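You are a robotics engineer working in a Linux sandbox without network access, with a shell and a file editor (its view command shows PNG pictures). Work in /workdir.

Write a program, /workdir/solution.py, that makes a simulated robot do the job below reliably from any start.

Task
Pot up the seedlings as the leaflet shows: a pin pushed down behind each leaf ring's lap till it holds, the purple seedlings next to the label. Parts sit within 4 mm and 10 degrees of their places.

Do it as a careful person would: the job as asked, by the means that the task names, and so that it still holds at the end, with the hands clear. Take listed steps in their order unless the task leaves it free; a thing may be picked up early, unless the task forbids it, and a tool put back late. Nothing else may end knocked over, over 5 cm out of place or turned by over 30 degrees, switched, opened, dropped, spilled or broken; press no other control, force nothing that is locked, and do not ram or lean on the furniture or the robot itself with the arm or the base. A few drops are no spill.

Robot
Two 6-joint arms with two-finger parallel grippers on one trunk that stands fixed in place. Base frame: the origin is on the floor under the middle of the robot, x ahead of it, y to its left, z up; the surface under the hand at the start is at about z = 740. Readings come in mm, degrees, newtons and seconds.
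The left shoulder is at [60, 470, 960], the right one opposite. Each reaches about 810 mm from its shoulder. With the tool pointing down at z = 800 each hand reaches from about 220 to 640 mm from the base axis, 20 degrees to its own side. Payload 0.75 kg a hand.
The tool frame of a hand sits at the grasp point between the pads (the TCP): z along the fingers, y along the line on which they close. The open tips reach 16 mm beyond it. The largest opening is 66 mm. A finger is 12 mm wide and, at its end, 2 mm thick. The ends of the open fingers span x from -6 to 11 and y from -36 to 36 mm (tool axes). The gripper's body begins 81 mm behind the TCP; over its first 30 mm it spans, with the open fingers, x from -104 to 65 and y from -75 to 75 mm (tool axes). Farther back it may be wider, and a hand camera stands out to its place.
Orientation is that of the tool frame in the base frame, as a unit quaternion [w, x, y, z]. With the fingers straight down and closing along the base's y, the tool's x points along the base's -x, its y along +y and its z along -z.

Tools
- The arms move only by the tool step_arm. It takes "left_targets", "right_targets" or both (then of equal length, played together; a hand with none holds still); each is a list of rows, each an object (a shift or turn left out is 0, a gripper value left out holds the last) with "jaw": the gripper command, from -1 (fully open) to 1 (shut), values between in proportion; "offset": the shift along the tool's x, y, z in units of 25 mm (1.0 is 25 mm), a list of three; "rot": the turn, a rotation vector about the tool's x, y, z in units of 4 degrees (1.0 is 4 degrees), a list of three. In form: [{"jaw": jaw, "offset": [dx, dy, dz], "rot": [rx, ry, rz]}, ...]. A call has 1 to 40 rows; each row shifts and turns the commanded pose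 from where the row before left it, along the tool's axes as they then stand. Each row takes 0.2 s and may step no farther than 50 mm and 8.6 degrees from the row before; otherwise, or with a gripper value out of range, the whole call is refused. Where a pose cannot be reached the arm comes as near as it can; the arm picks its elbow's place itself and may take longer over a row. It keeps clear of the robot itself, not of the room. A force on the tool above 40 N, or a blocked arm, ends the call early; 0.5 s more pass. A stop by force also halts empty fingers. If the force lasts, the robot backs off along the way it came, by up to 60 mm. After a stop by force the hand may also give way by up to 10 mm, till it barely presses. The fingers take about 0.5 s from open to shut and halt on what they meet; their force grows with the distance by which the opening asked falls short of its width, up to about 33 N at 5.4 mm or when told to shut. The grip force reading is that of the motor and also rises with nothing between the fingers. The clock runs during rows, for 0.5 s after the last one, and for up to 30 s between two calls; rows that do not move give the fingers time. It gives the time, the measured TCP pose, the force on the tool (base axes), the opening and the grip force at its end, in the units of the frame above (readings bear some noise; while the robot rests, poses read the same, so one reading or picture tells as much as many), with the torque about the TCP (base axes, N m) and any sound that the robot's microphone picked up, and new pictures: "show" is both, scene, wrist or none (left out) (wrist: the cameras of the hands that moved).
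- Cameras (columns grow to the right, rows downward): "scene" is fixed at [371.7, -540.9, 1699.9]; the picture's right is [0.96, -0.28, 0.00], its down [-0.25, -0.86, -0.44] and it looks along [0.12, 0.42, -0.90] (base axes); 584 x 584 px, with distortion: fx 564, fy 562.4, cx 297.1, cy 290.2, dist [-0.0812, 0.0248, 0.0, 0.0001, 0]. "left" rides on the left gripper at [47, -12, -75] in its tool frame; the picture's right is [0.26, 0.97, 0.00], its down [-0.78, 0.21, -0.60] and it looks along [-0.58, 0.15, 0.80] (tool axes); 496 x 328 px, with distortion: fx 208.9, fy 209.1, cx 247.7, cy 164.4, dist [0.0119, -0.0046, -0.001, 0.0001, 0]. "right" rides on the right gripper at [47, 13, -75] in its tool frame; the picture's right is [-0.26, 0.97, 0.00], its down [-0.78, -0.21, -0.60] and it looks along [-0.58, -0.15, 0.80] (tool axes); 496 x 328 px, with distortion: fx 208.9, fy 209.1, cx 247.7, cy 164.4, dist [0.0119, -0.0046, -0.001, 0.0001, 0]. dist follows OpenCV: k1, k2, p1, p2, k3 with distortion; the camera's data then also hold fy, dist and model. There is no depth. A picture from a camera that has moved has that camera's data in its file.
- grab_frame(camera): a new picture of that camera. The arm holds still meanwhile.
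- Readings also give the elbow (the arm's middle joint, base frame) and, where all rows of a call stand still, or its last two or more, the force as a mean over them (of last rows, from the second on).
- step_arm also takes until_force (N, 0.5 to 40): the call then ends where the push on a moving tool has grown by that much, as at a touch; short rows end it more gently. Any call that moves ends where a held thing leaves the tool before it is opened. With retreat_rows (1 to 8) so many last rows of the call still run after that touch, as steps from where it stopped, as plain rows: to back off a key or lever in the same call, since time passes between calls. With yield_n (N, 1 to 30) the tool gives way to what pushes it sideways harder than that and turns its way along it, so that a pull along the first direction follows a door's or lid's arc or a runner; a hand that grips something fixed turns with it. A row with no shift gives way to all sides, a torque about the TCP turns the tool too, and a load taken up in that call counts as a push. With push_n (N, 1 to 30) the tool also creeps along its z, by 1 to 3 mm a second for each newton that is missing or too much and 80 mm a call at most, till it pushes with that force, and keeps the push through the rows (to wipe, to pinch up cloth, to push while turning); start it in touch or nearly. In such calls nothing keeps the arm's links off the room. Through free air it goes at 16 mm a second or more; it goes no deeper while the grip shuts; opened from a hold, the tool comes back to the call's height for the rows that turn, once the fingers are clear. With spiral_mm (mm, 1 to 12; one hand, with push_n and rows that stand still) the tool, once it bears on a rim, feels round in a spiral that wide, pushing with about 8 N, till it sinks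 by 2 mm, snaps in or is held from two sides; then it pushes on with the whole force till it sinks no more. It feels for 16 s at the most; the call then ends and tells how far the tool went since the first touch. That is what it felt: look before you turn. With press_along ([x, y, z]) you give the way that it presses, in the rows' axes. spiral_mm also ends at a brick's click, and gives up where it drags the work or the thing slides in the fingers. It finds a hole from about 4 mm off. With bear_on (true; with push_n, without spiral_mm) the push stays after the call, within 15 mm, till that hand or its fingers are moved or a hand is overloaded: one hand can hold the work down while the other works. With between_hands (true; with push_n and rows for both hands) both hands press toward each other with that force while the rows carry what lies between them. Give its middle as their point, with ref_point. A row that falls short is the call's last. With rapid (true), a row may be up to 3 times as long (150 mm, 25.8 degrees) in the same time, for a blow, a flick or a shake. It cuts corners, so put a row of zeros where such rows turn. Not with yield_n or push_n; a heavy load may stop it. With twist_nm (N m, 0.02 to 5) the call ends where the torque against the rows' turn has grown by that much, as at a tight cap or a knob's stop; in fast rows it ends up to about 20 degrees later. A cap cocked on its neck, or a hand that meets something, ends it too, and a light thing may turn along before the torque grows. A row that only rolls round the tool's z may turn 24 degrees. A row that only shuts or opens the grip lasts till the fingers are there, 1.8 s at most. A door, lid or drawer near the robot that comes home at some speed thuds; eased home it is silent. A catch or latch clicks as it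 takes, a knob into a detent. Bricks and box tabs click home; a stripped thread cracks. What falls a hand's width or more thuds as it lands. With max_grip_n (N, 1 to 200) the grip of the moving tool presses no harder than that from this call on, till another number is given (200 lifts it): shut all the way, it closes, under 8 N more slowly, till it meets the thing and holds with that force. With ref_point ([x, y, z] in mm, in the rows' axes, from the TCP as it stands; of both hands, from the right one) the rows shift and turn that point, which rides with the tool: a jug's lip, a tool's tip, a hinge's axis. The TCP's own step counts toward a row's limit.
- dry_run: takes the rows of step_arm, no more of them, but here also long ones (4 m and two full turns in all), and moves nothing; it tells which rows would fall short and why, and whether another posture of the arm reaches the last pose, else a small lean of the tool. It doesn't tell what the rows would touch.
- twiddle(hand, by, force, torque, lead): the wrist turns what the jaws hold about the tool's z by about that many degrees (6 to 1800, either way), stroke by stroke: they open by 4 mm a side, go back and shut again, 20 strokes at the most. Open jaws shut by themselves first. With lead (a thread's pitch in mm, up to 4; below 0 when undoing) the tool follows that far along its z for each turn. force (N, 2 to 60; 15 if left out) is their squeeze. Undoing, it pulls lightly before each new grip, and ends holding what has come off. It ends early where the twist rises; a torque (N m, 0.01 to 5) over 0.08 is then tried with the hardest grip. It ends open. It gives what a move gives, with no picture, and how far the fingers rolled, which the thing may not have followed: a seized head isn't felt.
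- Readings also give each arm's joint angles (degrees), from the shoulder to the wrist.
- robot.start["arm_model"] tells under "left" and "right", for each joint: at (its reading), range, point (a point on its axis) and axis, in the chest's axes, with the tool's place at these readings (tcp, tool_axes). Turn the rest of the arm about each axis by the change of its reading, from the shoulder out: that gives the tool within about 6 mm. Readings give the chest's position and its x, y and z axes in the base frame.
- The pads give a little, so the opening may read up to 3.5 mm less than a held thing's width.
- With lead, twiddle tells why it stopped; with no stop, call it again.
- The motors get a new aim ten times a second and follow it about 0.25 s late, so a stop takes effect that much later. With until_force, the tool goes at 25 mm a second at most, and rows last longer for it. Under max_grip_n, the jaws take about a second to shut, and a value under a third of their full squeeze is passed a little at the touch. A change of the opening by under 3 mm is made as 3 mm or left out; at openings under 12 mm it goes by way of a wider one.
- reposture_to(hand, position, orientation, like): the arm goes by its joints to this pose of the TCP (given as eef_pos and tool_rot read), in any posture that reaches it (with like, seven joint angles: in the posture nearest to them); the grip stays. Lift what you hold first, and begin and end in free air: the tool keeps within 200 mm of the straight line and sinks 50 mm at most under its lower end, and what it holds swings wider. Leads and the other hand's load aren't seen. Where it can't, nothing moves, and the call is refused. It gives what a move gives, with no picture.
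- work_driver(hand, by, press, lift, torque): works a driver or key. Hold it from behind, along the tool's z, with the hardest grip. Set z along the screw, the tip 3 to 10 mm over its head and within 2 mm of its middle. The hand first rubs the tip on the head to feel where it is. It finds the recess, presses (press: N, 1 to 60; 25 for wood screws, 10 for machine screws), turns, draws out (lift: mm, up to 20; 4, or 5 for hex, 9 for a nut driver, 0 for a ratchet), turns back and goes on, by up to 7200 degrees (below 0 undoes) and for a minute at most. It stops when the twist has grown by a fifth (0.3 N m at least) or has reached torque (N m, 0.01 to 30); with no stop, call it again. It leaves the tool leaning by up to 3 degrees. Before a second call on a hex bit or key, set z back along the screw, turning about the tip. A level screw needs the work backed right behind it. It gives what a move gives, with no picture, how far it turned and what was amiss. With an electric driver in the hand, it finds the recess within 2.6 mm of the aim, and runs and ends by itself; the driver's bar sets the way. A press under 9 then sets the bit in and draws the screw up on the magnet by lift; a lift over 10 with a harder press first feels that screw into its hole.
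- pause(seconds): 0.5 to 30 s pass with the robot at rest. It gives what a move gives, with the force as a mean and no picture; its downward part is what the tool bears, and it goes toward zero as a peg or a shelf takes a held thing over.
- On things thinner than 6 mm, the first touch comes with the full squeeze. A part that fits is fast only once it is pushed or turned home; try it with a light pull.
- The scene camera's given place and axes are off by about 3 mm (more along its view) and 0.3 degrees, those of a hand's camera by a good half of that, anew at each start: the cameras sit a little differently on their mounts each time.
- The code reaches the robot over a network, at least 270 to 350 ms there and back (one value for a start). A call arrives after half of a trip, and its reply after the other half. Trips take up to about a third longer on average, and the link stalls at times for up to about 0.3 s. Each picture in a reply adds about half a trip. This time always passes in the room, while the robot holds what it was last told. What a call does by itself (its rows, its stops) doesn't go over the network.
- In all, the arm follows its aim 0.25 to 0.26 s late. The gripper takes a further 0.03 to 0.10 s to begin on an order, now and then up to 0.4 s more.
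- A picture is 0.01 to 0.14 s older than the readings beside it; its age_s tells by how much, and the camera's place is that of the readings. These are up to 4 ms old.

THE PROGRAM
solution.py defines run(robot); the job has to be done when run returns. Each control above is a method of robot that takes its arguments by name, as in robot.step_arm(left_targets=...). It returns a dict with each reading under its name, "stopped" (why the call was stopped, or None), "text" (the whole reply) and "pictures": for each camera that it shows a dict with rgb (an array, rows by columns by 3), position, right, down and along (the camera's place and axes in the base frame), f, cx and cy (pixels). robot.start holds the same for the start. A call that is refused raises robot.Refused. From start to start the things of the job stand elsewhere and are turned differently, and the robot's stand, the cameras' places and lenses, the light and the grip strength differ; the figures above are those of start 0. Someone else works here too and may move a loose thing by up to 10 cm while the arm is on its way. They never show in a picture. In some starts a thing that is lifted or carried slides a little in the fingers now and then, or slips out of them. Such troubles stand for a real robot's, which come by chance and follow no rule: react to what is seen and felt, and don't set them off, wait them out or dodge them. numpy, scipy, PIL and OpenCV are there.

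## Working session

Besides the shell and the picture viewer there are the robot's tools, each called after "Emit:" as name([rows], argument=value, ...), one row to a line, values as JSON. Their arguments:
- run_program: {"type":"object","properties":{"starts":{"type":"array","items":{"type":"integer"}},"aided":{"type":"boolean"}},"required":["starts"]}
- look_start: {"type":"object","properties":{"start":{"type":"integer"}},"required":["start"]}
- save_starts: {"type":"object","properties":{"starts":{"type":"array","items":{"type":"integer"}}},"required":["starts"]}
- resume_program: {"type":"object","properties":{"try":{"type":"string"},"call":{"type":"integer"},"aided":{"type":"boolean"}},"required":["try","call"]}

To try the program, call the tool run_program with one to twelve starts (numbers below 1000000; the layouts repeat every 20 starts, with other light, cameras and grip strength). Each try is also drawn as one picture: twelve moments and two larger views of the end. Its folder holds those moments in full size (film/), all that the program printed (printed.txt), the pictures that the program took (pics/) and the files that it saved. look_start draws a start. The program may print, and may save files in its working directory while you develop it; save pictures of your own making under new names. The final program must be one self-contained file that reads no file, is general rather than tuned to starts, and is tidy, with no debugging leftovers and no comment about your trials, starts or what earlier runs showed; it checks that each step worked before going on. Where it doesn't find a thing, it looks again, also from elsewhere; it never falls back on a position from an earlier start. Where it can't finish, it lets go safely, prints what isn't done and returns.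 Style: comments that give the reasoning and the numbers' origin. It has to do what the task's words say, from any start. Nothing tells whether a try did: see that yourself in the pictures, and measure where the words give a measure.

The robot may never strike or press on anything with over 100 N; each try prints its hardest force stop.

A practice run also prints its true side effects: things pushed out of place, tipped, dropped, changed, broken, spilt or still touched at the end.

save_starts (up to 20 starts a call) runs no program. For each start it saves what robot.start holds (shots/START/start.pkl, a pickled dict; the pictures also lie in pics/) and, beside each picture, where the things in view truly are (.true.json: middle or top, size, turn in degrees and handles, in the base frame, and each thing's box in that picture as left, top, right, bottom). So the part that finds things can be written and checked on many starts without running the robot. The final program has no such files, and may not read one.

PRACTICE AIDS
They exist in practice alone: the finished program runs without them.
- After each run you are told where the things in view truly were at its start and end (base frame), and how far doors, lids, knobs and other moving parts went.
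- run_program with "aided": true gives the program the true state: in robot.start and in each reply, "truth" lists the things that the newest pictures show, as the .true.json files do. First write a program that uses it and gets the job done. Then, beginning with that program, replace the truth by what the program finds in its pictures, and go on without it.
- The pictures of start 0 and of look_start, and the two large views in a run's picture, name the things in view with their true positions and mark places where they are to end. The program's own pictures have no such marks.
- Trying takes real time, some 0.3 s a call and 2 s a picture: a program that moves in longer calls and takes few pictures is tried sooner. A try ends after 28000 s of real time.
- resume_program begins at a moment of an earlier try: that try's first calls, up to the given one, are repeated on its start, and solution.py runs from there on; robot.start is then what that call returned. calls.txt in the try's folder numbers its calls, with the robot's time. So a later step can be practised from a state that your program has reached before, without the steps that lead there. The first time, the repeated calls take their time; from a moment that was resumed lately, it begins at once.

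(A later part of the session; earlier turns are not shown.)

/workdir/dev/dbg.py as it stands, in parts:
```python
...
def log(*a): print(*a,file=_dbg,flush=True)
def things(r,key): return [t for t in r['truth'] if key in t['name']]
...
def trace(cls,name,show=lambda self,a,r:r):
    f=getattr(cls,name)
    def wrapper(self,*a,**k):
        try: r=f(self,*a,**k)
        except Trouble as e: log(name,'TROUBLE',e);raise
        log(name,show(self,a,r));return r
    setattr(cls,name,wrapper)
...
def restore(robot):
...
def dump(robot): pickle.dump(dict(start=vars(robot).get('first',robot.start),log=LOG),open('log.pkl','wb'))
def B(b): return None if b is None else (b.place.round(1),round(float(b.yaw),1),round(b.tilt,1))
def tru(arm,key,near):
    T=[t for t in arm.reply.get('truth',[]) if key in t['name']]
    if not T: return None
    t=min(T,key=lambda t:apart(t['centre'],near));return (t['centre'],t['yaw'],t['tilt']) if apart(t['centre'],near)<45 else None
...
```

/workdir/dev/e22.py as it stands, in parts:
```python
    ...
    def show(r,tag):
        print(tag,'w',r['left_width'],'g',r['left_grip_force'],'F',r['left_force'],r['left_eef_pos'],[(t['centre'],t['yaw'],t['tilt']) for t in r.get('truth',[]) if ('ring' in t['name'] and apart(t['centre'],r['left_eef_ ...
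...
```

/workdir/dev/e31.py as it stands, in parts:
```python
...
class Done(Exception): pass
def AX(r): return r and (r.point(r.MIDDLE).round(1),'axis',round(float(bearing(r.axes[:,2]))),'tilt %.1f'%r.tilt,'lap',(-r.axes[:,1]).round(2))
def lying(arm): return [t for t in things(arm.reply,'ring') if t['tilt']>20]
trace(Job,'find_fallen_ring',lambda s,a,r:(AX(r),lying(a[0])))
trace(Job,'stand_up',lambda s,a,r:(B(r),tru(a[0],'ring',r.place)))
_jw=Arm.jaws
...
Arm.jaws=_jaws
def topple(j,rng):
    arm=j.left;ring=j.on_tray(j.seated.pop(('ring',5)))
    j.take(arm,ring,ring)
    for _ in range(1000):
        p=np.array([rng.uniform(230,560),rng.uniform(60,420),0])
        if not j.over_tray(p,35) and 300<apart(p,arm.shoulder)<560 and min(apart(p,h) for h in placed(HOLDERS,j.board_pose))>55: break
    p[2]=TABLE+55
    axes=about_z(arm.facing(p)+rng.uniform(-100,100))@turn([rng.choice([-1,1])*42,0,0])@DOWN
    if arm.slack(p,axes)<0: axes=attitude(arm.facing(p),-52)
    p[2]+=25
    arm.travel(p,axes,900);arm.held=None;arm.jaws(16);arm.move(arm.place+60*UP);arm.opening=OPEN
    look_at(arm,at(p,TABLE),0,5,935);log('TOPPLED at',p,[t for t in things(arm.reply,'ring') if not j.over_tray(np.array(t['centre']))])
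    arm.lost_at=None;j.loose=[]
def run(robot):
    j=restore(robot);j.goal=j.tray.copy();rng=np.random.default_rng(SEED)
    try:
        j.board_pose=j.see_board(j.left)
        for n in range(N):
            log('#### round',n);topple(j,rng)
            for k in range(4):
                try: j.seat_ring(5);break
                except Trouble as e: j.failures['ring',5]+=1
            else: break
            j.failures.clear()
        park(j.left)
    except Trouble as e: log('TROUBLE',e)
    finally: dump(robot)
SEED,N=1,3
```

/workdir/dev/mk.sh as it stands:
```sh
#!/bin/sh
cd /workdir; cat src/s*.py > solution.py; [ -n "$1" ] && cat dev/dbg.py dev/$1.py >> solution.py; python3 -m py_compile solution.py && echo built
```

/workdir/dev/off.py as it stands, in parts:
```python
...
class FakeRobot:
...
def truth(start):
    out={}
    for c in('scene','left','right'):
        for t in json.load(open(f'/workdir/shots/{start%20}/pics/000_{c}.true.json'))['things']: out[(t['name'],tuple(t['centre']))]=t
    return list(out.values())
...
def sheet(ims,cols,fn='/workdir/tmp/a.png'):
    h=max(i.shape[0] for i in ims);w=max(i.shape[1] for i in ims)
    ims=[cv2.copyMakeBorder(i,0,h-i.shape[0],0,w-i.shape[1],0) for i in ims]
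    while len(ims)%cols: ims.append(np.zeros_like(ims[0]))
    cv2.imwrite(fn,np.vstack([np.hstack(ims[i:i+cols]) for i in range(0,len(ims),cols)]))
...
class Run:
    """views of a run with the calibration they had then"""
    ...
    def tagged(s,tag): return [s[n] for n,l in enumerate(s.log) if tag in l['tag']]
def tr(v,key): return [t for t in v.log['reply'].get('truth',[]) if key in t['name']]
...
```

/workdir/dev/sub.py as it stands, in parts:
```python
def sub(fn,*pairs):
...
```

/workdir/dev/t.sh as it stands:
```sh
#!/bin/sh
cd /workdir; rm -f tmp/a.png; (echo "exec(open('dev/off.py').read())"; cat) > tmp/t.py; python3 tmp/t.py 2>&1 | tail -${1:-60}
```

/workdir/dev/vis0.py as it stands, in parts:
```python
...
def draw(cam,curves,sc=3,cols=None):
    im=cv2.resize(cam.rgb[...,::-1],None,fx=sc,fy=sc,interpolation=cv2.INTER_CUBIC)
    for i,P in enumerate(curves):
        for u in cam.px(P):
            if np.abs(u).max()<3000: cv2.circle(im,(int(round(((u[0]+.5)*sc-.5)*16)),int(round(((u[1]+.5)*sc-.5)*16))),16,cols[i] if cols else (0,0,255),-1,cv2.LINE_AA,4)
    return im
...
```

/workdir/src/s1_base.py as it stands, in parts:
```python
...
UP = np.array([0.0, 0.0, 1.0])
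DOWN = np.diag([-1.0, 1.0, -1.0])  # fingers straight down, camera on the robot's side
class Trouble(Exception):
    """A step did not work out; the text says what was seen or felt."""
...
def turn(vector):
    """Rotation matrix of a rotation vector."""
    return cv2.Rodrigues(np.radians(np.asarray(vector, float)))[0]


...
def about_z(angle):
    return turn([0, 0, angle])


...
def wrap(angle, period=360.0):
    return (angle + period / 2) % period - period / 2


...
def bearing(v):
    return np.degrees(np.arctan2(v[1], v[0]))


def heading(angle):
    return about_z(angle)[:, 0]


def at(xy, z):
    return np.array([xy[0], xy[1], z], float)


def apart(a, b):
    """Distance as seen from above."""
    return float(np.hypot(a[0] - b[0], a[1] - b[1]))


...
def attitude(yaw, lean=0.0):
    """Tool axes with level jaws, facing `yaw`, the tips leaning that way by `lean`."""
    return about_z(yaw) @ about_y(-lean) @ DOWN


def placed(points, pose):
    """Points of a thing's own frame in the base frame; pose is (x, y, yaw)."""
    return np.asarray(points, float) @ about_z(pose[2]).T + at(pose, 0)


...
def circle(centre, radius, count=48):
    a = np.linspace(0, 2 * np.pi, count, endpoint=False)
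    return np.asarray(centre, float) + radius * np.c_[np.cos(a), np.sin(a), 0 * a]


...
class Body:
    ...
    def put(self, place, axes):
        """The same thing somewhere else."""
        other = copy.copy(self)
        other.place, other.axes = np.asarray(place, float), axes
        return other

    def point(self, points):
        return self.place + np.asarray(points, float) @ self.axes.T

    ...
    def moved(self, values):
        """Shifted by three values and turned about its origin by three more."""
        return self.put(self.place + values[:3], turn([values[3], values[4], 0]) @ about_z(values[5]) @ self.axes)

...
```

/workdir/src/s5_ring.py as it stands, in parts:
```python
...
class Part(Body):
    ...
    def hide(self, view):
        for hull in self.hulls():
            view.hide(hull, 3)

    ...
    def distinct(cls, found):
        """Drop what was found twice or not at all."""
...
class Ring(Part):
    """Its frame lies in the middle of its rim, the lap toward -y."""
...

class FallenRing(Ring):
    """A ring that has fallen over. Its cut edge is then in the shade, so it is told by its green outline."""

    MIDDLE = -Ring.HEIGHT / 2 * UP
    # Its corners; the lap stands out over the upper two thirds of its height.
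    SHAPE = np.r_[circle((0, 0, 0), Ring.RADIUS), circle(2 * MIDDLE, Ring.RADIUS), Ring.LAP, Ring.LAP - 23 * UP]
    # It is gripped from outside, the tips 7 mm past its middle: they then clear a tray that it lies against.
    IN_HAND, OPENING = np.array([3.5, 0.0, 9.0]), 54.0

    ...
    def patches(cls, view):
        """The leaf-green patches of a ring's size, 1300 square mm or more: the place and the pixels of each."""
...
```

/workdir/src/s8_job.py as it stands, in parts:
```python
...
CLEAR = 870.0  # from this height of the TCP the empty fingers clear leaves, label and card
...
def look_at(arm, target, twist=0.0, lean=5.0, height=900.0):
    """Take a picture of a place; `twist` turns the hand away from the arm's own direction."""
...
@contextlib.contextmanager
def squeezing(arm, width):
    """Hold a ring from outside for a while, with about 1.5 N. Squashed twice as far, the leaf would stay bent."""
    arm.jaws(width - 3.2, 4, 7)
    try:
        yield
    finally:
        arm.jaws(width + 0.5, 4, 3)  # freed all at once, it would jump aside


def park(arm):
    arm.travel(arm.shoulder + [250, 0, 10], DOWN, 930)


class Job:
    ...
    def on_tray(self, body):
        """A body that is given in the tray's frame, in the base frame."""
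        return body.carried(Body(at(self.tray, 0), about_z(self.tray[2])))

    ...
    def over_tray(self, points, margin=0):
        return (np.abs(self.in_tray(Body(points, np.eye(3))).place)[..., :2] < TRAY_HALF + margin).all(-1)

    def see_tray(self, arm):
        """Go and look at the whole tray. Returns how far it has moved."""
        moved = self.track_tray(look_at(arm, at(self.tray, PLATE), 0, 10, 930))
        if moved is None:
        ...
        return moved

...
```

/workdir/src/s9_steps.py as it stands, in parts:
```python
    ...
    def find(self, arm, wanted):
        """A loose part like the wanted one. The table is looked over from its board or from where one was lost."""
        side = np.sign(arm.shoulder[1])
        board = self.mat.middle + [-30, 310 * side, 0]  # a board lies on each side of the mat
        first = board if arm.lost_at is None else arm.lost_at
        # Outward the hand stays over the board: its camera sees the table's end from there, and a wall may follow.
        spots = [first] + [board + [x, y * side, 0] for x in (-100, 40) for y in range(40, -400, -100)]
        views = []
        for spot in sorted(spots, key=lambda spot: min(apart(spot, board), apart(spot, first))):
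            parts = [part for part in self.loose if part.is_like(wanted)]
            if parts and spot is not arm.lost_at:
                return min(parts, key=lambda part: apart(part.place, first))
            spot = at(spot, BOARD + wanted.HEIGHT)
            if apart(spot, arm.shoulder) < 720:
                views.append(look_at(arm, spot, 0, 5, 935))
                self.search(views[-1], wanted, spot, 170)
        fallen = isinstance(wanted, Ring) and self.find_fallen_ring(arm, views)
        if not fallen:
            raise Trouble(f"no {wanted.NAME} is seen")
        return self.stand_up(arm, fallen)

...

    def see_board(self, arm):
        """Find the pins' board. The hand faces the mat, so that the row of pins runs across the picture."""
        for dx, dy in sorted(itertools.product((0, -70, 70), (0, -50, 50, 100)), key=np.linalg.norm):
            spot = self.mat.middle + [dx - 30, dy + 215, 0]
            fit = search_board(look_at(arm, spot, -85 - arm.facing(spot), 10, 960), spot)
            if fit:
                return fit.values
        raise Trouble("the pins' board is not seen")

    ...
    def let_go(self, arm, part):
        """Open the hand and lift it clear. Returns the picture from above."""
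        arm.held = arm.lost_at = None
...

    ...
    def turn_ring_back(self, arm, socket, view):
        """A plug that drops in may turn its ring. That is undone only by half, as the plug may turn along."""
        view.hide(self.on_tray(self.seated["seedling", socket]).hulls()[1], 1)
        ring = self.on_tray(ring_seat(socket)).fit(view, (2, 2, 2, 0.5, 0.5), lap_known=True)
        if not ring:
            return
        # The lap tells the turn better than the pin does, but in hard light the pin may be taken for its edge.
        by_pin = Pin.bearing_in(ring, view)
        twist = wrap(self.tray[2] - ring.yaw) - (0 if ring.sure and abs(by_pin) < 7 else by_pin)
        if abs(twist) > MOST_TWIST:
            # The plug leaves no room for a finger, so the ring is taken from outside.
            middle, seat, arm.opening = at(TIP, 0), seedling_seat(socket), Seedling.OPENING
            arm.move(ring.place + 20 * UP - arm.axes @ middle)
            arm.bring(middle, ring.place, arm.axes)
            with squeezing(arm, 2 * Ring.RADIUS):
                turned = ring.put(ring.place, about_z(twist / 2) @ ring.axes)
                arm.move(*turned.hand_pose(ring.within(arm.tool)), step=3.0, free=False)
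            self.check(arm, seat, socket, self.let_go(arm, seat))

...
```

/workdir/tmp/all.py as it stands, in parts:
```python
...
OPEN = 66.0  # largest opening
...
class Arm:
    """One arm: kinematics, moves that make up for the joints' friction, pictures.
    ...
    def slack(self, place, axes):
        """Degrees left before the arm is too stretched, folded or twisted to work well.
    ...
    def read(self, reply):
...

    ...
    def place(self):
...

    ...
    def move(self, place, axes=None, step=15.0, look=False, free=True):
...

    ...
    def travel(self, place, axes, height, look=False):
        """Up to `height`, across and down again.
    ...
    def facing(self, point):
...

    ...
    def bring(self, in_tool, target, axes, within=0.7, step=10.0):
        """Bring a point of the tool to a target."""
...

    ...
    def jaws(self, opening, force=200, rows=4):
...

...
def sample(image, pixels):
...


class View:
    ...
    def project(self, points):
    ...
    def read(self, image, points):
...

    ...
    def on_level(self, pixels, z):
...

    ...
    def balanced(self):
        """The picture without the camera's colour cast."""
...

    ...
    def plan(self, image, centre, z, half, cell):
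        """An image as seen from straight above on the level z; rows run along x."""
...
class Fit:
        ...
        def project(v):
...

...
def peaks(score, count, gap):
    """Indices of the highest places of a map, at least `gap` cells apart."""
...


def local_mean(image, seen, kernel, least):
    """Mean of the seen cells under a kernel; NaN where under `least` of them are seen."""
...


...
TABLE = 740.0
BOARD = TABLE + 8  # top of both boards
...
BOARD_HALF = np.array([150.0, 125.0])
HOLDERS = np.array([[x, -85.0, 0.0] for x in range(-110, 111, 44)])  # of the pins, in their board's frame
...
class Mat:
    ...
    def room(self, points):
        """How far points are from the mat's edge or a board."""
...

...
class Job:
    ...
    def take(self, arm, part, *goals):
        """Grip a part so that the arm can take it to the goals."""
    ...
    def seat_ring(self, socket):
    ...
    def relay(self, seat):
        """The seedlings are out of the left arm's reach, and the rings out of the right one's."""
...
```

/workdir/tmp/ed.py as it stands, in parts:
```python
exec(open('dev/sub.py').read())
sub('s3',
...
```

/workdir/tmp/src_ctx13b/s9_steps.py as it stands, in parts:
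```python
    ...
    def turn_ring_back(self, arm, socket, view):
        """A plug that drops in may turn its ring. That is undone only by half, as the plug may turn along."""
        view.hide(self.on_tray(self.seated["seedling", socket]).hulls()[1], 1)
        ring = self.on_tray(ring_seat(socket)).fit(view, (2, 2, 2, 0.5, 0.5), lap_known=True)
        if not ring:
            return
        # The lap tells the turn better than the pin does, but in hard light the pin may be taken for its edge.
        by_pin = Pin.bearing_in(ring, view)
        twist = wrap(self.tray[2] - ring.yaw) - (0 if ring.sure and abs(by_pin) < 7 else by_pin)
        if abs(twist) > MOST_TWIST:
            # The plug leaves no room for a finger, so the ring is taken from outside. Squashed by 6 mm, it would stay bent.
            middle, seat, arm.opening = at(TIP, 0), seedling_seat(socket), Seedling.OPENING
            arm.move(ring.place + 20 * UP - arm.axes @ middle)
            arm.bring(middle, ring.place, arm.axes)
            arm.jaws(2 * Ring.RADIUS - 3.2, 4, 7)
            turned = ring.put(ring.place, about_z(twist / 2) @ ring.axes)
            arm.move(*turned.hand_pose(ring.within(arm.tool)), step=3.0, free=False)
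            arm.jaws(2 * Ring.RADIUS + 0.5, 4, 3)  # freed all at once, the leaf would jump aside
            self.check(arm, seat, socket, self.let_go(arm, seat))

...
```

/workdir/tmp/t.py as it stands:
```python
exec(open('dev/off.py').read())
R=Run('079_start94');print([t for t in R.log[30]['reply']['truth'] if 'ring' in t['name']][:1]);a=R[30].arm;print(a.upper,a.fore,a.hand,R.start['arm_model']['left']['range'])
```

```bash
cd /workdir && grep -E "view|find_fallen" runs/085_start94/dbg.txt | cut -c1-90 | sed -n 1,66p | grep -E "fallen|stand"; dev/t.sh <<'E'
R=Run('085_start94')
V=[v for v in R.tagged('find_fallen')]
print([v.n for v in V])
ims=[]
for v in V[:12]:
    P=list(FallenRing.patches(v));print(v.n,[p[0].round(0) for p in P])
    c=v.project([390,452,766.])
    im=draw(v,None,[],3,None,1.2,None)
    leaf=ndimage.binary_opening(v.leaf()*v.free).astype(np.uint8)
    leaf=cv2.resize(leaf,None,fx=3,fy=3,interpolation=cv2.INTER_NEAREST)
    cs,_=cv2.findContours(leaf,cv2.RETR_LIST,cv2.CHAIN_APPROX_NONE);cv2.drawContours(im,cs,-1,(255,0,255),1)
    x,y=(c*3).astype(int);im=im[max(y-160,0):y+160,max(x-160,0):x+160].copy();cv2.putText(im,str(v.n),(3,14),0,.5,(0,255,255));ims.append(im)
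sheet(ims,4)
E
```

```text
  view 16 _follow/look_at/find_fallen_ring t=549
  view 17 _follow/look_at/find_fallen_ring t=555
  view 18 _follow/look_at/find_fallen_ring t=562
  view 19 _follow/look_at/find_fallen_ring t=568
find_fallen_ring (None, [{'name': 'rolled leaf ring', 'centre': [393.0, 453.0, 765.0], 'si
  view 34 _follow/look_at/find_fallen_ring t=635
  view 35 _follow/look_at/find_fallen_ring t=641
  view 36 _follow/look_at/find_fallen_ring t=647
  view 37 _follow/look_at/find_fallen_ring t=654
find_fallen_ring ((array([392. , 449.9, 767.2]), 'axis', 173, 'tilt 88.6', 'lap', array([ 
  view 41 _jaws/squeezing/__enter__/stand_up t=684
  view 42 _jaws/squeezing/__exit__/stand_up t=701
  view 43 _jaws/let_go/stand_up/find t=705
  view 44 _follow/let_go/stand_up t=708
  view 45 _follow/look_at/stand_up t=712
  view 60 _follow/look_at/find_fallen_ring t=777
  view 61 _follow/look_at/find_fallen_ring t=783
  view 62 _follow/look_at/find_fallen_ring t=789
  view 63 _follow/look_at/find_fallen_ring t=796
[16, 17, 18, 19, 34, 35, 36, 37, 60, 61, 62, 63]
16 [array([420., 112., 767.])]
17 [array([390., 446., 767.])]
18 [array([392., 446., 767.])]
19 [array([392., 448., 767.])]
34 [array([421., 112., 767.])]
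35 [array([390., 447., 767.])]
36 [array([391., 446., 767.])]
37 [array([392., 449., 767.])]
60 [array([387., 455., 767.]), array([421., 118., 767.])]
61 []
62 [array([385., 449., 767.])]
63 [array([386., 452., 767.])]
```

View /workdir/tmp/a.png

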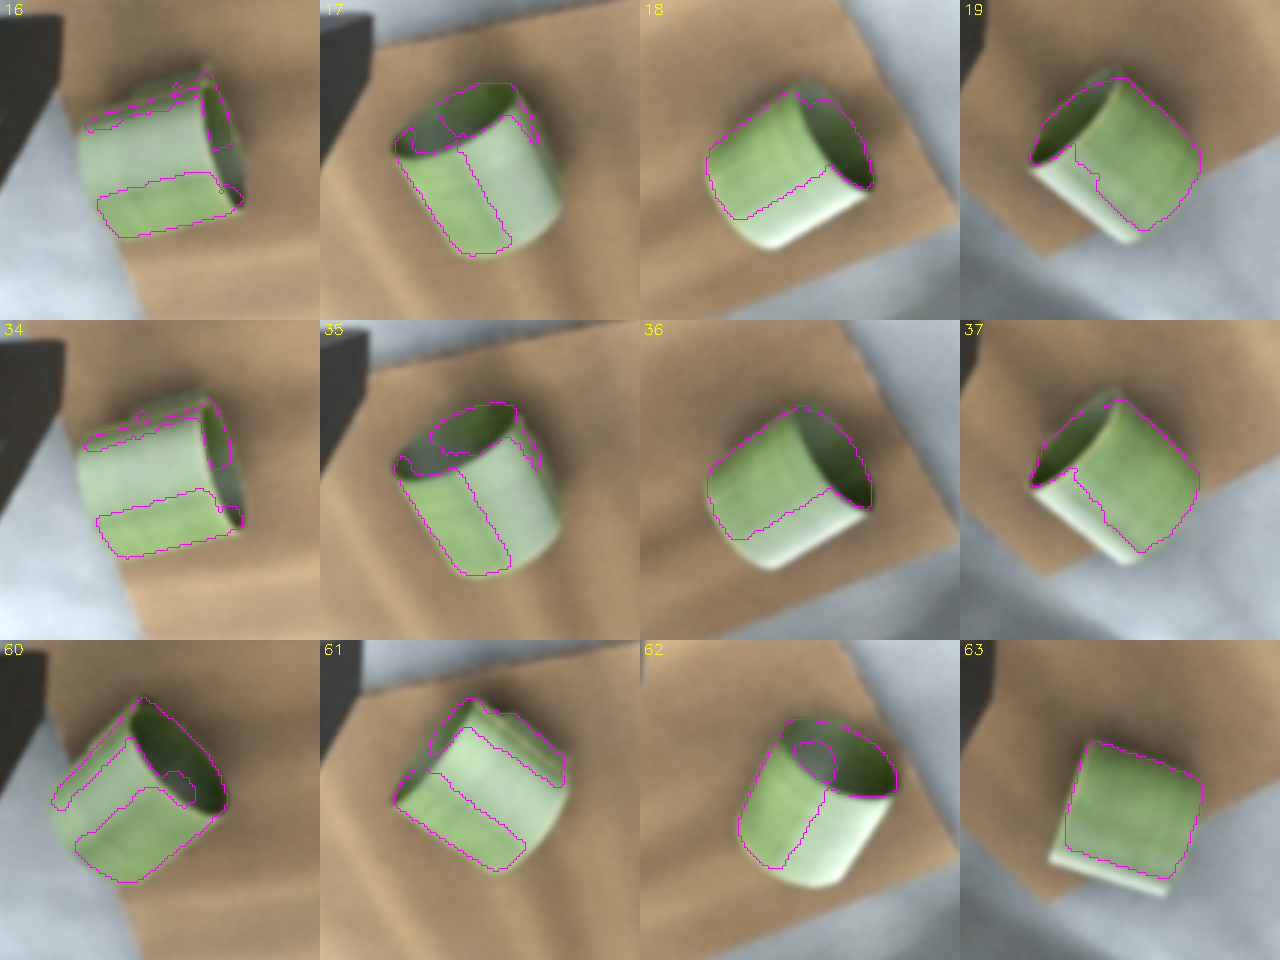

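```bash
cd /workdir && grep -n "HOLDERS\|^BOARD\|^TABLE\|BOARD_" src/s4*.py src/s6*.py | head; dev/t.sh <<'E'
for st in range(20):
    T=truth(st);arm=Arm(FakeRobot(st),'left')
    R=np.array([t['centre'] for t in T if 'ring' in t['name']]);b=[t for t in T if 'board' in t['name'] and t['centre'][1]>0]
    others=[(t['name'][:14],[int(x) for x in t['centre']]) for t in T if not any(k in t['name'] for k in('ring','board','pin','seedling','tray','label')) and t['centre'][1]>0]
    if not b: print(st,'no board',len(R),R.mean(0) if len(R) else None,others);continue
    pose=np.r_[b[0]['centre'][:2],b[0]['yaw']+90];spot=at(placed([-100,50,0],pose),748)
    s=[]
    for f in arm.facing(spot),pose[2]:
        ax=attitude(f,-45);s.append(round(arm.slack(spot+26*UP-ax@[3.5,0,9],ax)))
        s.append(max([l for l in range(0,26,5) if arm.slack(spot+19*UP-attitude(f,l)@[3.5,0,9],attitude(f,l))>-2],default=-1))
    print(st,pose,'facing %.0f r %.0f'%(arm.facing(spot),apart(spot,arm.shoulder)),s,others)
E
```

```text
src/s4_tray.py:5:TABLE = 740.0
src/s4_tray.py:6:BOARD = TABLE + 8  # top of both boards
src/s4_tray.py:13:BOARD_HALF = np.array([150.0, 125.0])
src/s4_tray.py:14:HOLDERS = np.array([[x, -85.0, 0.0] for x in range(-110, 111, 44)])  # of the pins, in their board's frame
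src/s4_tray.py:92:        _, near, along, far = plate_edges(view, corners(values, BOARD_HALF), BOARD)
src/s4_tray.py:96:            for x, y, yaw in rectangles(view, view.wood(), -view.wood(), BOARD_HALF, centre, BOARD)]
0 no board 6 [454.17 346.83 765.  ] []
1 no board 6 [394.17 381.   765.  ] []
2 no board 6 [400.5  402.67 765.  ] []
3 no board 6 [401.67 338.83 765.  ] []
4 no board 5 [403.  382.4 765. ] []
5 no board 6 [468.17 427.   765.  ] []
6 no board 6 [514.5  414.83 765.  ] []
7 [487. 448.   2.] facing 4 r 326 [20, 10, 20, 10] []
8 no board 6 [443.17 328.67 765.  ] []
9 no board 6 [404.17 444.   765.  ] []
10 no board 6 [360.5  343.33 765.  ] []
11 no board 6 [409.17 328.   765.  ] []
12 no board 6 [450.   431.83 765.  ] []
13 [501. 285.  -3.] facing -21 r 368 [13, 15, 14, 15] []
14 no board 6 [471.33 399.17 765.  ] []
15 no board 6 [403.17 387.83 765.  ] []
16 [540. 336.  -2.] facing -12 r 390 [9, 15, 9, 15] []
17 no board 6 [394.17 391.83 765.  ] []
18 [446. 417.   8.] facing -4 r 281 [25, 10, 26, 10] []
19 no board 6 [392.67 366.67 765.  ] []
```

```bash
cd /workdir && dev/t.sh <<'E'
for st in range(20):
    T=truth(st);arm=Arm(FakeRobot(st),'left')
    R=np.array([t['centre'] for t in T if 'ring' in t['name']])
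    if len(R)<6: continue
    yaw=wrap(bearing(np.linalg.svd(R-R.mean(0))[2][0]),180);pose=np.r_[(R.mean(0)-about_z(yaw)@[-30,30,0])[:2],yaw];out=[]
    for x in -100,-60:
        spot=at(placed([x,40,0],pose),748);s=['r %.0f f %.0f'%(apart(spot,arm.shoulder),arm.facing(spot)-yaw)]
        for f in pose[2],:
            ax=attitude(f,-45);s.append(round(arm.slack(spot+26*UP-ax@[3.5,0,9],ax)))
            s.append(max([l for l in range(0,26,1) if all(arm.slack(spot+(19+u)*UP-attitude(f,l)@[3.5,0,9],attitude(f,l))>-2 for u in (0,50))],default=-1))
        out.append(s)
    print(st,pose.round(),out)
E
```

```text
0 [482. 315.  -4.] [['r 343 f -15', 18, 16], ['r 381 f -13', 11, 19]]
1 [423. 349.  -3.] [['r 275 f -13', 26, 11], ['r 314 f -11', 21, 14]]
2 [430. 372.  -1.] [['r 277 f -11', 26, 11], ['r 316 f -10', 21, 14]]
3 [429. 306.  -6.] [['r 296 f -17', 24, 13], ['r 334 f -15', 19, 16]]
5 [498. 397.  -1.] [['r 340 f -4', 18, 15], ['r 380 f -4', 11, 18]]
6 [544. 384.  -1.] [['r 387 f -6', 10, 18], ['r 427 f -5', 0, 21]]
7 [480. 449.   2.] [['r 320 f 1', 20, 13], ['r 360 f 1', 14, 16]]
8 [472. 298.  -2.] [['r 339 f -20', 19, 17], ['r 377 f -18', 12, 20]]
9 [435. 414.   1.] [['r 274 f -5', 26, 11], ['r 314 f -4', 21, 13]]
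10 [387. 310.  -7.] [['r 256 f -18', 29, 10], ['r 295 f -16', 24, 13]]
11 [439. 298.  -0.] [['r 309 f -25', 23, 16], ['r 345 f -22', 18, 19]]
12 [480. 402.   0.] [['r 321 f -5', 20, 14], ['r 361 f -4', 14, 16]]
14 [494. 363. -13.] [['r 349 f 6', 16, 16], ['r 388 f 5', 9, 18]]
15 [433. 357.  -1.] [['r 283 f -14', 26, 12], ['r 322 f -12', 21, 14]]
16 [533. 337.  -2.] [['r 386 f -11', 10, 19], ['r 425 f -10', 1, 22]]
17 [426. 364.   3.] [['r 273 f -19', 27, 12], ['r 312 f -16', 22, 14]]
18 [442. 417.   9.] [['r 278 f -15', 26, 11], ['r 317 f -13', 21, 14]]
19 [422. 336.  -2.] [['r 278 f -18', 26, 12], ['r 317 f -15', 21, 14]]
```

```bash
cd /workdir && python3 - <<'E'
exec(open('dev/sub.py').read())
s=open('src/s5_ring.py').read()
s=s[:s.index('class FallenRing')]+'''class FallenRing(Body):
    """A ring that lies on its side or stands on its head. Its frame lies in its middle.

    Its pale edge and its lap then hardly show. So it is told by its green outline, and which
    end is the rim stays unknown.
    """

    SHAPE = np.concatenate([circle(end * Ring.HEIGHT / 2 * UP, Ring.RADIUS) for end in (-1, 1)])
    # It is gripped from outside, the tips 7 mm past its middle: they then clear a tray that it lies against.
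    IN_HAND, OPENING, LOOK = np.array([3.5, 0.0, 9.0]), 54.0, 45.0

    @staticmethod
    def green(view):
        """The leaf-green pixels of a picture, and where they lie at the height of such a ring's middle."""
        pixels = np.argwhere(ndimage.binary_opening(view.leaf() * view.free))[:, ::-1]
        return pixels, view.on_level(pixels, BOARD + Ring.RADIUS) if len(pixels) else np.zeros((0, 3))

    @classmethod
    def search(cls, view, centre, half):
        """Patches round a place that are at least a third leaf green: gloss may whiten the rest of a ring."""
        leaf, seen, grid = view.plan(view.leaf(), centre, BOARD + Ring.RADIUS, half, 2.0)
        share = local_mean(leaf, seen, np.hypot(*np.meshgrid(*[np.arange(-24, 25, 2)] * 2)) < 24, 0.8)
        return [cls(grid[index], np.eye(3)) for index in peaks(share, 3, 25) if share[index] > 1 / 3]

    def fit(self, views):
        """The ring whose outline fits the green at this place in pictures from all sides, or None."""
        ways, outlines = circle((0, 0, 0), 1, 32)[:, :2].T, []
        for view in views:
            pixels, points = self.green(view)
            pixels = pixels[np.linalg.norm(points - self.place, axis=1) < 40]
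            if len(pixels) > 100:
                unhidden = sample(ndimage.minimum_filter(view.free, 5), pixels[(pixels @ ways).argmax(0)]) > 0
                outlines.append((view, ways[:, unhidden], (pixels @ ways).max(0)[unhidden]))

        def misses(values):
            points = self.moved(np.r_[values, 0]).point(self.SHAPE)
            return np.concatenate([(view.project(points) @ way).max(0) - reach for view, way, reach in outlines])

        if len(outlines) < 3:
            return None
        starts = [np.zeros(5)] + [np.r_[0, 0, 0, 90 * heading(yaw)[:2]] for yaw in range(0, 180, 30)]
        best = min((least_squares(misses, start, loss="soft_l1", max_nfev=30) for start in starts), key=lambda fit: fit.cost)
        return self.moved(np.r_[best.x, 0]) if np.median(np.abs(best.fun)) < 2 else None


'''
open('src/s5_ring.py','w').write(s)
s=open('src/s9_steps.py').read()
a=s.index('        fallen = isinstance(wanted, Ring)');b=s.index('    def see_board')
s=s[:a]+'''        if isinstance(wanted, Ring):
            for patch in Part.distinct(patch for view in views for patch in FallenRing.search(self.without_seated(view), view.eye, 200)):
                ring = apart(patch.place, arm.shoulder) < 680 and self.stand_up(arm, patch)
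                if ring:
                    return ring
        raise Trouble(f"no {wanted.NAME} is seen")

    def without_seated(self, view):
        for part in self.seated.values():
            self.on_tray(part).hide(view)
        return view

    def stand_up(self, arm, ring):
        """Tip what may be a fallen ring over until its lap is on top. Returns it as it then stands, or None."""
        for _ in range(4):
            sides = [look_at(arm, ring.place - 60 * heading(arm.facing(ring.place) + twist), twist, 0, 845)
                     for twist in (-130, -45, 45, 130)]  # standing back by 60 mm, the camera sees its ends at a slant
            ring = ring.fit(map(self.without_seated, sides))
            if not ring:
                break
            # The other rings have left room on their board by now; this corner is farthest from the pins.
            spot = arm.lost_at = at(placed([-75, 60, 0], self.see_board(arm)), self.board)
            self.tip_over(arm, ring, spot)
            for twist in 0, 60:
                for standing in Ring.search(look_at(arm, spot, twist, 5, 880), spot, 50):
                    if standing.sure:
                        return standing
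            ring = ring.put(spot + Ring.RADIUS * UP, np.eye(3))
        return None

    def tip_over(self, arm, ring, spot):
        """Give a fallen ring a quarter turn away from the shoulder, and leave it on a spot.

        The hand takes it leaning outward and lets go leaning inward. That turns it by 55
        degrees or more, and it falls the rest of the way by itself.
        """
        facing = arm.facing(ring.place)
        facing += wrap(bearing(ring.axes[:, 2]) - facing, 180) if abs(ring.tilt - 90) < 45 else 0
        leaning = (attitude(facing + twist, lean) for lean in range(24, -1, -3) for twist in (0, -15, 15))
        axes = next((axes for axes in leaning if arm.slack(ring.place - axes @ ring.IN_HAND, axes) > -2
                     and arm.slack(ring.place + ring.LOOK * UP, axes) > -2), None)
        if axes is None:
            raise Trouble("the fallen ring is out of reach")
        arm.opening = ring.OPENING
        arm.travel(ring.place + ring.LOOK * UP - axes @ ring.IN_HAND, axes, CLEAR)
        arm.bring(ring.IN_HAND, ring.place, axes, 1.2)
        with squeezing(arm):
            axes = attitude(arm.facing(spot), -45)  # any farther, the gripper's body would come down on the board
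            arm.travel(spot + 50 * UP - axes @ ring.IN_HAND, axes, CLEAR)
            arm.bring(ring.IN_HAND, spot + np.hypot(Ring.RADIUS, Ring.HEIGHT / 2) * UP, axes, 3.0, 4.0)
        self.let_go(arm, ring)

'''+s[b:]
open('src/s9_steps.py','w').write(s)
sub('s9',('with squeezing(arm, 2 * Ring.RADIUS):','with squeezing(arm):'))
sub('s8',('def squeezing(arm, width):','def squeezing(arm):'),('arm.jaws(width - 3.2','arm.jaws(2 * Ring.RADIUS - 3.2'),('arm.jaws(width + 0.5','arm.jaws(2 * Ring.RADIUS + 0.5'))
sub('dev/e31.py',("def AX(r): return r and (r.point(r.MIDDLE).round(1),'axis',round(float(bearing(r.axes[:,2]))),'tilt %.1f'%r.tilt,'lap',(-r.axes[:,1]).round(2))","def AX(r): return r and (r.place.round(1),'axis',round(float(wrap(bearing(r.axes[:,2]),180))),'tilt %.1f'%r.tilt)"),
("return [t for t in things(arm.reply,'ring') if t['tilt']>20]","return [(t['centre'],wrap(t['yaw']-90,180),t['tilt']) for t in things(arm.reply,'ring') if t['tilt']>20]"),
("trace(Job,'find_fallen_ring',lambda s,a,r:(AX(r),lying(a[0])))","trace(FallenRing,'fit',lambda s,a,r:(s.place.round(),AX(r),lying(J[0].left)));J=[]"),
("(B(r),tru(a[0],'ring',r.place))","r and (B(r),tru(a[0],'ring',r.place))"),
("j=restore(robot);","j=restore(robot);J.append(j);"),
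("p[2]=TABLE+55","p[2]=TABLE+46+8*(j.mat.room(p[None])[0]==0)"),("    p[2]+=25\n",""),
("""    axes=about_z(arm.facing(p)+rng.uniform(-100,100))@turn([rng.choice([-1,1])*42,0,0])@DOWN
    if arm.slack(p,axes)<0: axes=attitude(arm.facing(p),-52)
    arm.travel(p,axes,900);arm.held=None;arm.jaws(16);arm.move(arm.place+60*UP);arm.opening=OPEN
""","""    s=at(placed([-75,60,0],j.board_pose),j.board+38);axes=attitude(arm.facing(s),-54)
    arm.travel(s+25*UP,axes,900);arm.held=None;arm.jaws(16);arm.move(arm.place-40*axes[:,2]);arm.move(arm.place+60*UP);arm.opening=54
    look_at(arm,at(s,TABLE),0,5,935);L=lying(arm);log('laid',L)
    if L and L[0][2]<135:
        off=j.tray[:2]-things(arm.reply,'tray')[0]['centre'][:2] if things(arm.reply,'tray') else 0
        c=at(L[0][0][:2]+off,j.board+19);axes=attitude(L[0][1]);H=FallenRing.IN_HAND
        arm.travel(c+40*UP,axes,870);arm.bring(H,c,axes,1.5)
        with squeezing(arm):
            axes=attitude(arm.facing(p)+rng.uniform(-160,160));p[2]-=26
            arm.travel(p+30*UP,axes,870);arm.bring(H,p,axes,3,4)
        arm.jaws(54);arm.move(arm.place+60*UP);arm.opening=OPEN
"""),("rng.uniform(230,560)","rng.uniform(300,560)"))
E
dev/t.sh <<'E'
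import time
R=Run('085_start94')
for v in [R[n] for n in range(3,16)]: print(v.n,v.log['tag'],[p.place.round() for p in FallenRing.search(v,v.eye,200)])
for a in 16,34,60:
    t=time.time();r=FallenRing([392,446,767.],np.eye(3)).fit([R[n] for n in range(a,a+4)]);print(r and (r.place,wrap(bearing(r.axes[:,2]),180),r.tilt),[(t['centre'],t['yaw']-90) for t in tr(R[a],'ring') if t['tilt']>20],time.time()-t)
E
dev/mk.sh e31
```

```text
3 _follow/take/topple [array([424., 147., 767.]), array([378.,  87., 767.]), array([502., 149., 767.])]
4 _follow/look_at/topple [array([394., 450., 767.])]
5 _follow/look_at/find [array([403., 453., 767.])]
6 _follow/look_at/find []
7 _follow/look_at/find [array([429., 152., 767.])]
8 _follow/look_at/find [array([391., 449., 767.])]
9 _follow/look_at/find [array([394., 449., 767.])]
10 _follow/look_at/find [array([431.,  76., 767.]), array([429., 150., 767.])]
11 _follow/look_at/find [array([435.,  70., 767.]), array([433., 150., 767.]), array([361., 146., 767.])]
12 _follow/look_at/find [array([503.,  80., 767.]), array([429.,  82., 767.])]
13 _follow/look_at/find [array([435.,  79., 767.]), array([435., 151., 767.]), array([493.,  81., 767.])]
14 _follow/look_at/find [array([504.,  82., 767.])]
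15 _follow/look_at/find [array([501.,  84., 767.]), array([433., 154., 767.]), array([435.,  82., 767.])]
(array([392.28, 451.29, 765.18]), np.float64(83.70136523529936), 41.04004540112512) [([393.0, 453.0, 765.0], -5.0)] 0.22823500633239746
(array([392.36, 450.72, 764.76]), np.float64(-6.019446051959463), 90.36871693332618) [([393.0, 453.0, 765.0], -5.0)] 0.22786355018615723
(array([386.21, 454.38, 764.19]), np.float64(-70.20659229418571), 39.637077603988374) [([385.0, 457.0, 765.0], 21.0)] 0.22325849533081055
built
```

```bash
cd /workdir && python3 - <<'E'
s=open('dev/e31.py').read()
s=s[:s.index('def topple')]+'''def relay(j,rng):
    arm=j.left
    for _ in range(1000):
        p=np.array([rng.uniform(300,560),rng.uniform(60,380),0])
        if not j.over_tray(p,28) and 300<apart(p,arm.shoulder)<560 and min(apart(p,h) for h in placed(HOLDERS,j.board_pose))>45: break
    on_board=(np.abs((p-at(j.board_pose,0))@about_z(j.board_pose[2]))[:2]<BOARD_HALF+10).all()
    p[2]=j.board+22-8*(not on_board);L=lying(arm)
    if L and L[0][2]<135:
        c=at(L[0][0][:2]+OFF[0],L[0][0][2]+1);axes=attitude(arm.facing(c)+wrap(L[0][1]-arm.facing(c),180));H=FallenRing.IN_HAND;arm.opening=54
        arm.travel(c+40*UP,axes,870);arm.bring(H,c,axes,1.5)
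        with squeezing(arm):
            axes=attitude(arm.facing(p)+rng.uniform(-160,160))
            arm.travel(p+30*UP,axes,870);arm.bring(H,p,axes,3,4)
        arm.jaws(54);arm.move(arm.place+60*UP);arm.opening=OPEN
    look_at(arm,at(p,TABLE),0,5,935);log('LAID at',p,lying(arm))
    arm.lost_at=None;j.loose=[]
OFF=[0]
def topple(j):
    arm=j.left;ring=j.on_tray(j.seated.pop(('ring',5)))
    j.see_tray(arm);OFF[0]=j.tray[:2]-things(arm.reply,'tray')[0]['centre'][:2]
    j.take(arm,ring,ring)
    s=at(placed([-45,60,0],j.board_pose),j.board+48);axes=attitude(arm.facing(s),-54)
    arm.travel(s,axes,900);arm.held=None;arm.jaws(16);arm.move(arm.place-40*axes[:,2]);arm.move(arm.place+60*UP);arm.opening=OPEN
    look_at(arm,at(s,TABLE),0,5,935);log('toppled',lying(arm))
'''
open('dev/e31.py','w').write(s+'''def run(robot):
    j=restore(robot);J.append(j);j.goal=j.tray.copy();rng=np.random.default_rng(SEED+int(robot.start['time']))
    try:
        j.board_pose=j.see_board(j.left)
        for n in range(N):
            log('#### round',n);topple(j);relay(j,rng)
            for k in range(3):
                try: j.seat_ring(5);break
                except Trouble as e: j.failures['ring',5]+=1
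            else: break
            j.failures.clear()
        park(j.left)
    except Trouble as e: log('TROUBLE',e)
    finally: dump(robot)
SEED,N=1,3
''')
open('dev/e32.py','w').write(s+'''def run(robot):
    j=restore(robot);J.append(j);j.goal=j.tray.copy();rng=np.random.default_rng(int(robot.start['time']));arm=j.left
    try:
        j.board_pose=j.see_board(j.left);topple(j)
        for n in range(5):
            relay(j,rng);c=at(lying(arm)[0][0][:2]+OFF[0],767)
            def sides(): return [look_at(arm,c-60*heading(arm.facing(c)+t),t,0,845) for t in (-130,-45,45,130)]
            sides()
        park(j.left)
    except Trouble as e: log('TROUBLE',e)
    finally: dump(robot)
''')
E
dev/mk.sh e32
```

```text
built
```

Emit:
resume_program(try="079_start90", call=180, aided=true)

```text
start 90: the program ran to its end; ended at 946 s after 117 calls; force stops 0; side effects: none; picture: runs/086_start90/film.png
truly, at the start (base frame, mm): black potting tray middle [408.0, 19.0, 757.0], turned -91.0 degrees; rolled leaf ring middle [282.0, 391.0, 765.0], turned -81.0 degrees; green plug seedling middle [281.0, -239.0, 789.0], turned -83.0 degrees; rolled leaf ring middle [274.0, 316.0, 765.0], turned -136.0 degrees; green plug seedling middle [405.0, -305.0, 789.0], turned -83.0 degrees; rolled leaf ring middle [365.0, 380.0, 765.0], turned -36.0 degrees; green plug seedling middle [287.0, -411.0, 789.0], turned -171.0 degrees; rolled leaf ring middle [356.0, 305.0, 765.0], turned -91.0 degrees; purple plug seedling middle [395.0, -225.0, 789.0], turned -83.0 degrees; rolled leaf ring middle [447.0, 374.0, 765.0], turned -116.0 degrees; purple plug seedling middle [291.0, -319.0, 789.0], turned -83.0 degrees; rolled leaf ring middle [439.0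, 294.0, 765.0], turned -61.0 degrees; purple plug seedling middle [415.0, -384.0, 789.0], turned -83.0 degrees; yellow row label middle [493.0, -273.0, 789.0], turned -83.0 degrees; palm rib pin middle [268.0, 237.0, 768.0], turned 174.0 degrees; palm rib pin middle [311.0, 232.0, 768.0], turned 174.0 degrees
truly, at the end (base frame, mm): black potting tray middle [338.0, 29.0, 757.0], turned -179.0 degrees; rolled leaf ring middle [421.0, 163.0, 761.0], turned -54.0 degrees; green plug seedling middle [281.0, -239.0, 789.0], turned -83.0 degrees; rolled leaf ring middle [338.0, 76.0, 771.0], turned -179.0 degrees; green plug seedling middle [405.0, -305.0, 789.0], turned -83.0 degrees; rolled leaf ring middle [339.0, 7.0, 771.0], turned -177.0 degrees; green plug seedling middle [287.0, -411.0, 789.0], turned -171.0 degrees; rolled leaf ring middle [268.0, 6.0, 771.0], turned -179.0 degrees; purple plug seedling middle [395.0, -225.0, 789.0], turned -83.0 degrees; rolled leaf ring middle [267.0, 75.0, 771.0], turned -179.0 degrees; purple plug seedling middle [291.0, -319.0, 789.0], turned -83.0 degrees; rolled leaf ring middle [408.0, 10.0, 771.0], turned -179.0 degrees; purple plug seedling middle [415.0, -384.0, 789.0], turned -83.0 degrees; yellow row label middle [493.0, -273.0, 789.0], turned -83.0 degrees; palm rib pin middle [315.0, 232.0, 768.0], turned 173.0 degrees; palm rib pin middle [359.0, 227.0, 768.0], turned 173.0 degrees
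```

```bash
cd /workdir && grep -E "LAID|toppled|TROUBLE|STOP" runs/086*/dbg.txt | cut -c1-200
```

```text
toppled [([350.0, 411.0, 765.0], 1.0, 90)]
 STOP left stopped in row 5 (left hand): the held thing left the tool; the commanded pose is now the  [354.88 417.23 774.99] 35.0 1.8
LAID at [331.54 179.23 761.98] [([331.0, 165.0, 757.0], -80.0, 90)]
 STOP left stopped in row 6 (left hand): the held thing left the tool; the commanded pose is now the  [332.38 166.76 767.71] 35.3 2.2
LAID at [367.11 369.18 769.98] [([374.0, 361.0, 765.0], 25.0, 90)]
 STOP left stopped in row 5 (left hand): the held thing left the tool; the commanded pose is now the  [377.38 367.35 774.23] 35.0 1.7
LAID at [429.5  358.13 769.98] [([433.0, 358.0, 765.0], 89.0, 90)]
 STOP left stopped in row 5 (left hand): the held thing left the tool; the commanded pose is now the  [434.58 359.79 774.88] 35.1 2.1
LAID at [462.75 272.2  769.98] [([472.0, 264.0, 765.0], 75.0, 90)]
 STOP left stopped in row 7 (left hand): the held thing left the tool; the commanded pose is now the  [474.44 266.52 775.16] 35.0 0.9
LAID at [418.46 174.8  761.98] [([421.0, 163.0, 761.0], 36.0, 104)]
```

Emit:
resume_program(try="079_start96", call=141, aided=true)

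```text
start 96: the program ran to its end; ended at 438 s after 8 calls; force stops 0; side effects: pot ring is still touched; picture: runs/087_start96/film.png
truly, at the start (base frame, mm): black potting tray middle [536.0, 40.0, 757.0], turned -103.0 degrees; rolled leaf ring middle [422.0, 410.0, 765.0], turned -77.0 degrees; green plug seedling middle [423.0, -177.0, 789.0], turned -137.0 degrees; rolled leaf ring middle [420.0, 334.0, 765.0], turned -132.0 degrees; green plug seedling middle [554.0, -241.0, 789.0], turned -86.0 degrees; rolled leaf ring middle [506.0, 405.0, 765.0], turned -32.0 degrees; green plug seedling middle [444.0, -328.0, 789.0], turned -86.0 degrees; rolled leaf ring middle [502.0, 329.0, 765.0], turned -87.0 degrees; purple plug seedling middle [548.0, -161.0, 789.0], turned -86.0 degrees; rolled leaf ring middle [588.0, 405.0, 765.0], turned -112.0 degrees; purple plug seedling middle [439.0, -248.0, 789.0], turned -86.0 degrees; rolled leaf ring middle [586.0, 325.0, 765.0], turned -57.0 degrees; purple plug seedling middle [559.0, -320.0, 789.0], turned -86.0 degrees; yellow row label middle [643.0, -215.0, 789.0], turned -86.0 degrees; parts board middle [523.0, -243.0, 754.0], turned -86.0 degrees; parts board middle [540.0, 336.0, 786.0], turned -92.0 degrees
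truly, at the end (base frame, mm): black potting tray middle [477.0, 106.0, 757.0], turned -179.0 degrees; rolled leaf ring middle [477.0, 349.0, 873.0], turned -134.0 degrees; green plug seedling middle [423.0, -177.0, 789.0], turned -137.0 degrees; rolled leaf ring middle [475.0, 154.0, 771.0], turned -179.0 degrees; green plug seedling middle [554.0, -241.0, 789.0], turned -86.0 degrees; rolled leaf ring middle [477.0, 84.0, 771.0], turned -180.0 degrees; green plug seedling middle [444.0, -328.0, 789.0], turned -86.0 degrees; rolled leaf ring middle [407.0, 84.0, 771.0], turned -180.0 degrees; purple plug seedling middle [548.0, -161.0, 789.0], turned -86.0 degrees; rolled leaf ring middle [405.0, 152.0, 771.0], turned -179.0 degrees; purple plug seedling middle [439.0, -248.0, 789.0], turned -86.0 degrees; rolled leaf ring middle [546.0, 84.0, 771.0], turned 178.0 degrees; purple plug seedling middle [559.0, -320.0, 789.0], turned -86.0 degrees; yellow row label middle [643.0, -215.0, 789.0], turned -86.0 degrees; palm rib pin middle [596.0, 249.0, 768.0], turned 178.0 degrees; palm rib pin middle [640.0, 247.0, 768.0], turned 178.0 degrees
```

Emit:
resume_program(try="079_start98", call=133, aided=true)

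```text
start 98: the program ran to its end; ended at 832 s after 117 calls; force stops 0; side effects: none; picture: runs/088_start98/film.png
truly, at the start (base frame, mm): black potting tray middle [425.0, 86.0, 757.0], turned -109.0 degrees; rolled leaf ring middle [318.0, 469.0, 765.0], turned -67.0 degrees; green plug seedling middle [334.0, -134.0, 789.0], turned -86.0 degrees; rolled leaf ring middle [329.0, 394.0, 765.0], turned -122.0 degrees; green plug seedling middle [454.0, -206.0, 789.0], turned -86.0 degrees; rolled leaf ring middle [401.0, 479.0, 765.0], turned -22.0 degrees; green plug seedling middle [344.0, -294.0, 789.0], turned -86.0 degrees; rolled leaf ring middle [410.0, 403.0, 765.0], turned -77.0 degrees; purple plug seedling middle [448.0, -126.0, 789.0], turned -86.0 degrees; rolled leaf ring middle [494.0, 494.0, 765.0], turned -117.0 degrees; purple plug seedling middle [339.0, -214.0, 789.0], turned -86.0 degrees; rolled leaf ring middle [493.0, 413.0, 765.0], turned -47.0 degrees; purple plug seedling middle [459.0, -286.0, 789.0], turned -86.0 degrees; yellow row label middle [543.0, -180.0, 789.0], turned -86.0 degrees; parts board middle [424.0, -208.0, 754.0], turned -86.0 degrees; seed cloth middle [626.0, -401.0, 764.0], its own corners [[527.0, -381.0, 754.0], [601.0, -409.0, 741.0], [719.0, -418.0, 741.0], [619.0, -360.0, 778.0]], 14% lying open
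truly, at the end (base frame, mm): black potting tray middle [388.0, 72.0, 757.0], turned -177.0 degrees; rolled leaf ring middle [388.0, 233.0, 757.0], turned -28.0 degrees; green plug seedling middle [334.0, -134.0, 789.0], turned -86.0 degrees; rolled leaf ring middle [386.0, 119.0, 771.0], turned -177.0 degrees; green plug seedling middle [454.0, -206.0, 789.0], turned -86.0 degrees; rolled leaf ring middle [389.0, 50.0, 771.0], turned -177.0 degrees; green plug seedling middle [344.0, -294.0, 789.0], turned -86.0 degrees; rolled leaf ring middle [320.0, 47.0, 771.0], turned -177.0 degrees; purple plug seedling middle [448.0, -126.0, 789.0], turned -86.0 degrees; rolled leaf ring middle [317.0, 114.0, 771.0], turned -177.0 degrees; purple plug seedling middle [339.0, -214.0, 789.0], turned -86.0 degrees; purple plug seedling middle [459.0, -286.0, 789.0], turned -86.0 degrees; yellow row label middle [543.0, -180.0, 789.0], turned -86.0 degrees; palm rib pin middle [344.0, 317.0, 768.0], turned -172.0 degrees; palm rib pin middle [387.0, 322.0, 768.0], turned -172.0 degrees; palm rib pin middle [431.0, 328.0, 768.0], turned -172.0 degrees
```

```bash
cd /workdir && grep -E "LAID|toppled|TROUBLE" runs/08[78]*/dbg.txt | cut -c1-200; dev/t.sh <<'E'
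ims=[]
for run in '086','087','088':
    R=Run(run)
    for v in R.tagged('sides')[:20]:
        T=[t for t in tr(v,'ring') if t['tilt']>20]
        if not T: continue
        c=v.project(T[0]['centre'])
        im=draw(v,None,[],1.5,None,1.2,None)
        r,g,b=np.moveaxis(v.balanced(),2,0)
        for m,col in (((g>1.04*np.maximum(r,b))&(r>.95*b)),(0,255,255)),(v.leaf(),(255,0,255)):
            leaf=ndimage.binary_opening(m*v.free).astype(np.uint8)
            leaf=cv2.resize(leaf,None,fx=1.5,fy=1.5,interpolation=cv2.INTER_NEAREST)
            cs,_=cv2.findContours(leaf,cv2.RETR_LIST,cv2.CHAIN_APPROX_NONE);cv2.drawContours(im,cs,-1,col,1)
        x,y=(c*1.5).astype(int);im=im[max(y-80,0):y+80,max(x-80,0):x+80].copy();cv2.putText(im,run[1:]+' '+str(v.n),(3,14),0,.4,(0,255,255));ims.append(im)
sheet(ims,8)
E
```

```text
runs/087_start96/dbg.txt:TROUBLE the left arm stopped: out of reach
runs/088_start98/dbg.txt:toppled [([372.0, 519.0, 765.0], 2.0, 90)]
runs/088_start98/dbg.txt:LAID at [457.27 215.78 763.31] [([463.0, 219.0, 757.0], 48.0, 90)]
runs/088_start98/dbg.txt:LAID at [303.4  243.34 763.31] [([308.0, 243.0, 757.0], 82.0, 90)]
runs/088_start98/dbg.txt:LAID at [362.49 372.98 771.31] [([369.0, 376.0, 765.0], -79.0, 90)]
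runs/088_start98/dbg.txt:LAID at [380.47 370.44 771.31] [([383.0, 367.0, 765.0], -72.0, 90)]
runs/088_start98/dbg.txt:LAID at [386.52 234.71 763.31] [([388.0, 233.0, 757.0], 62.0, 90)]
```

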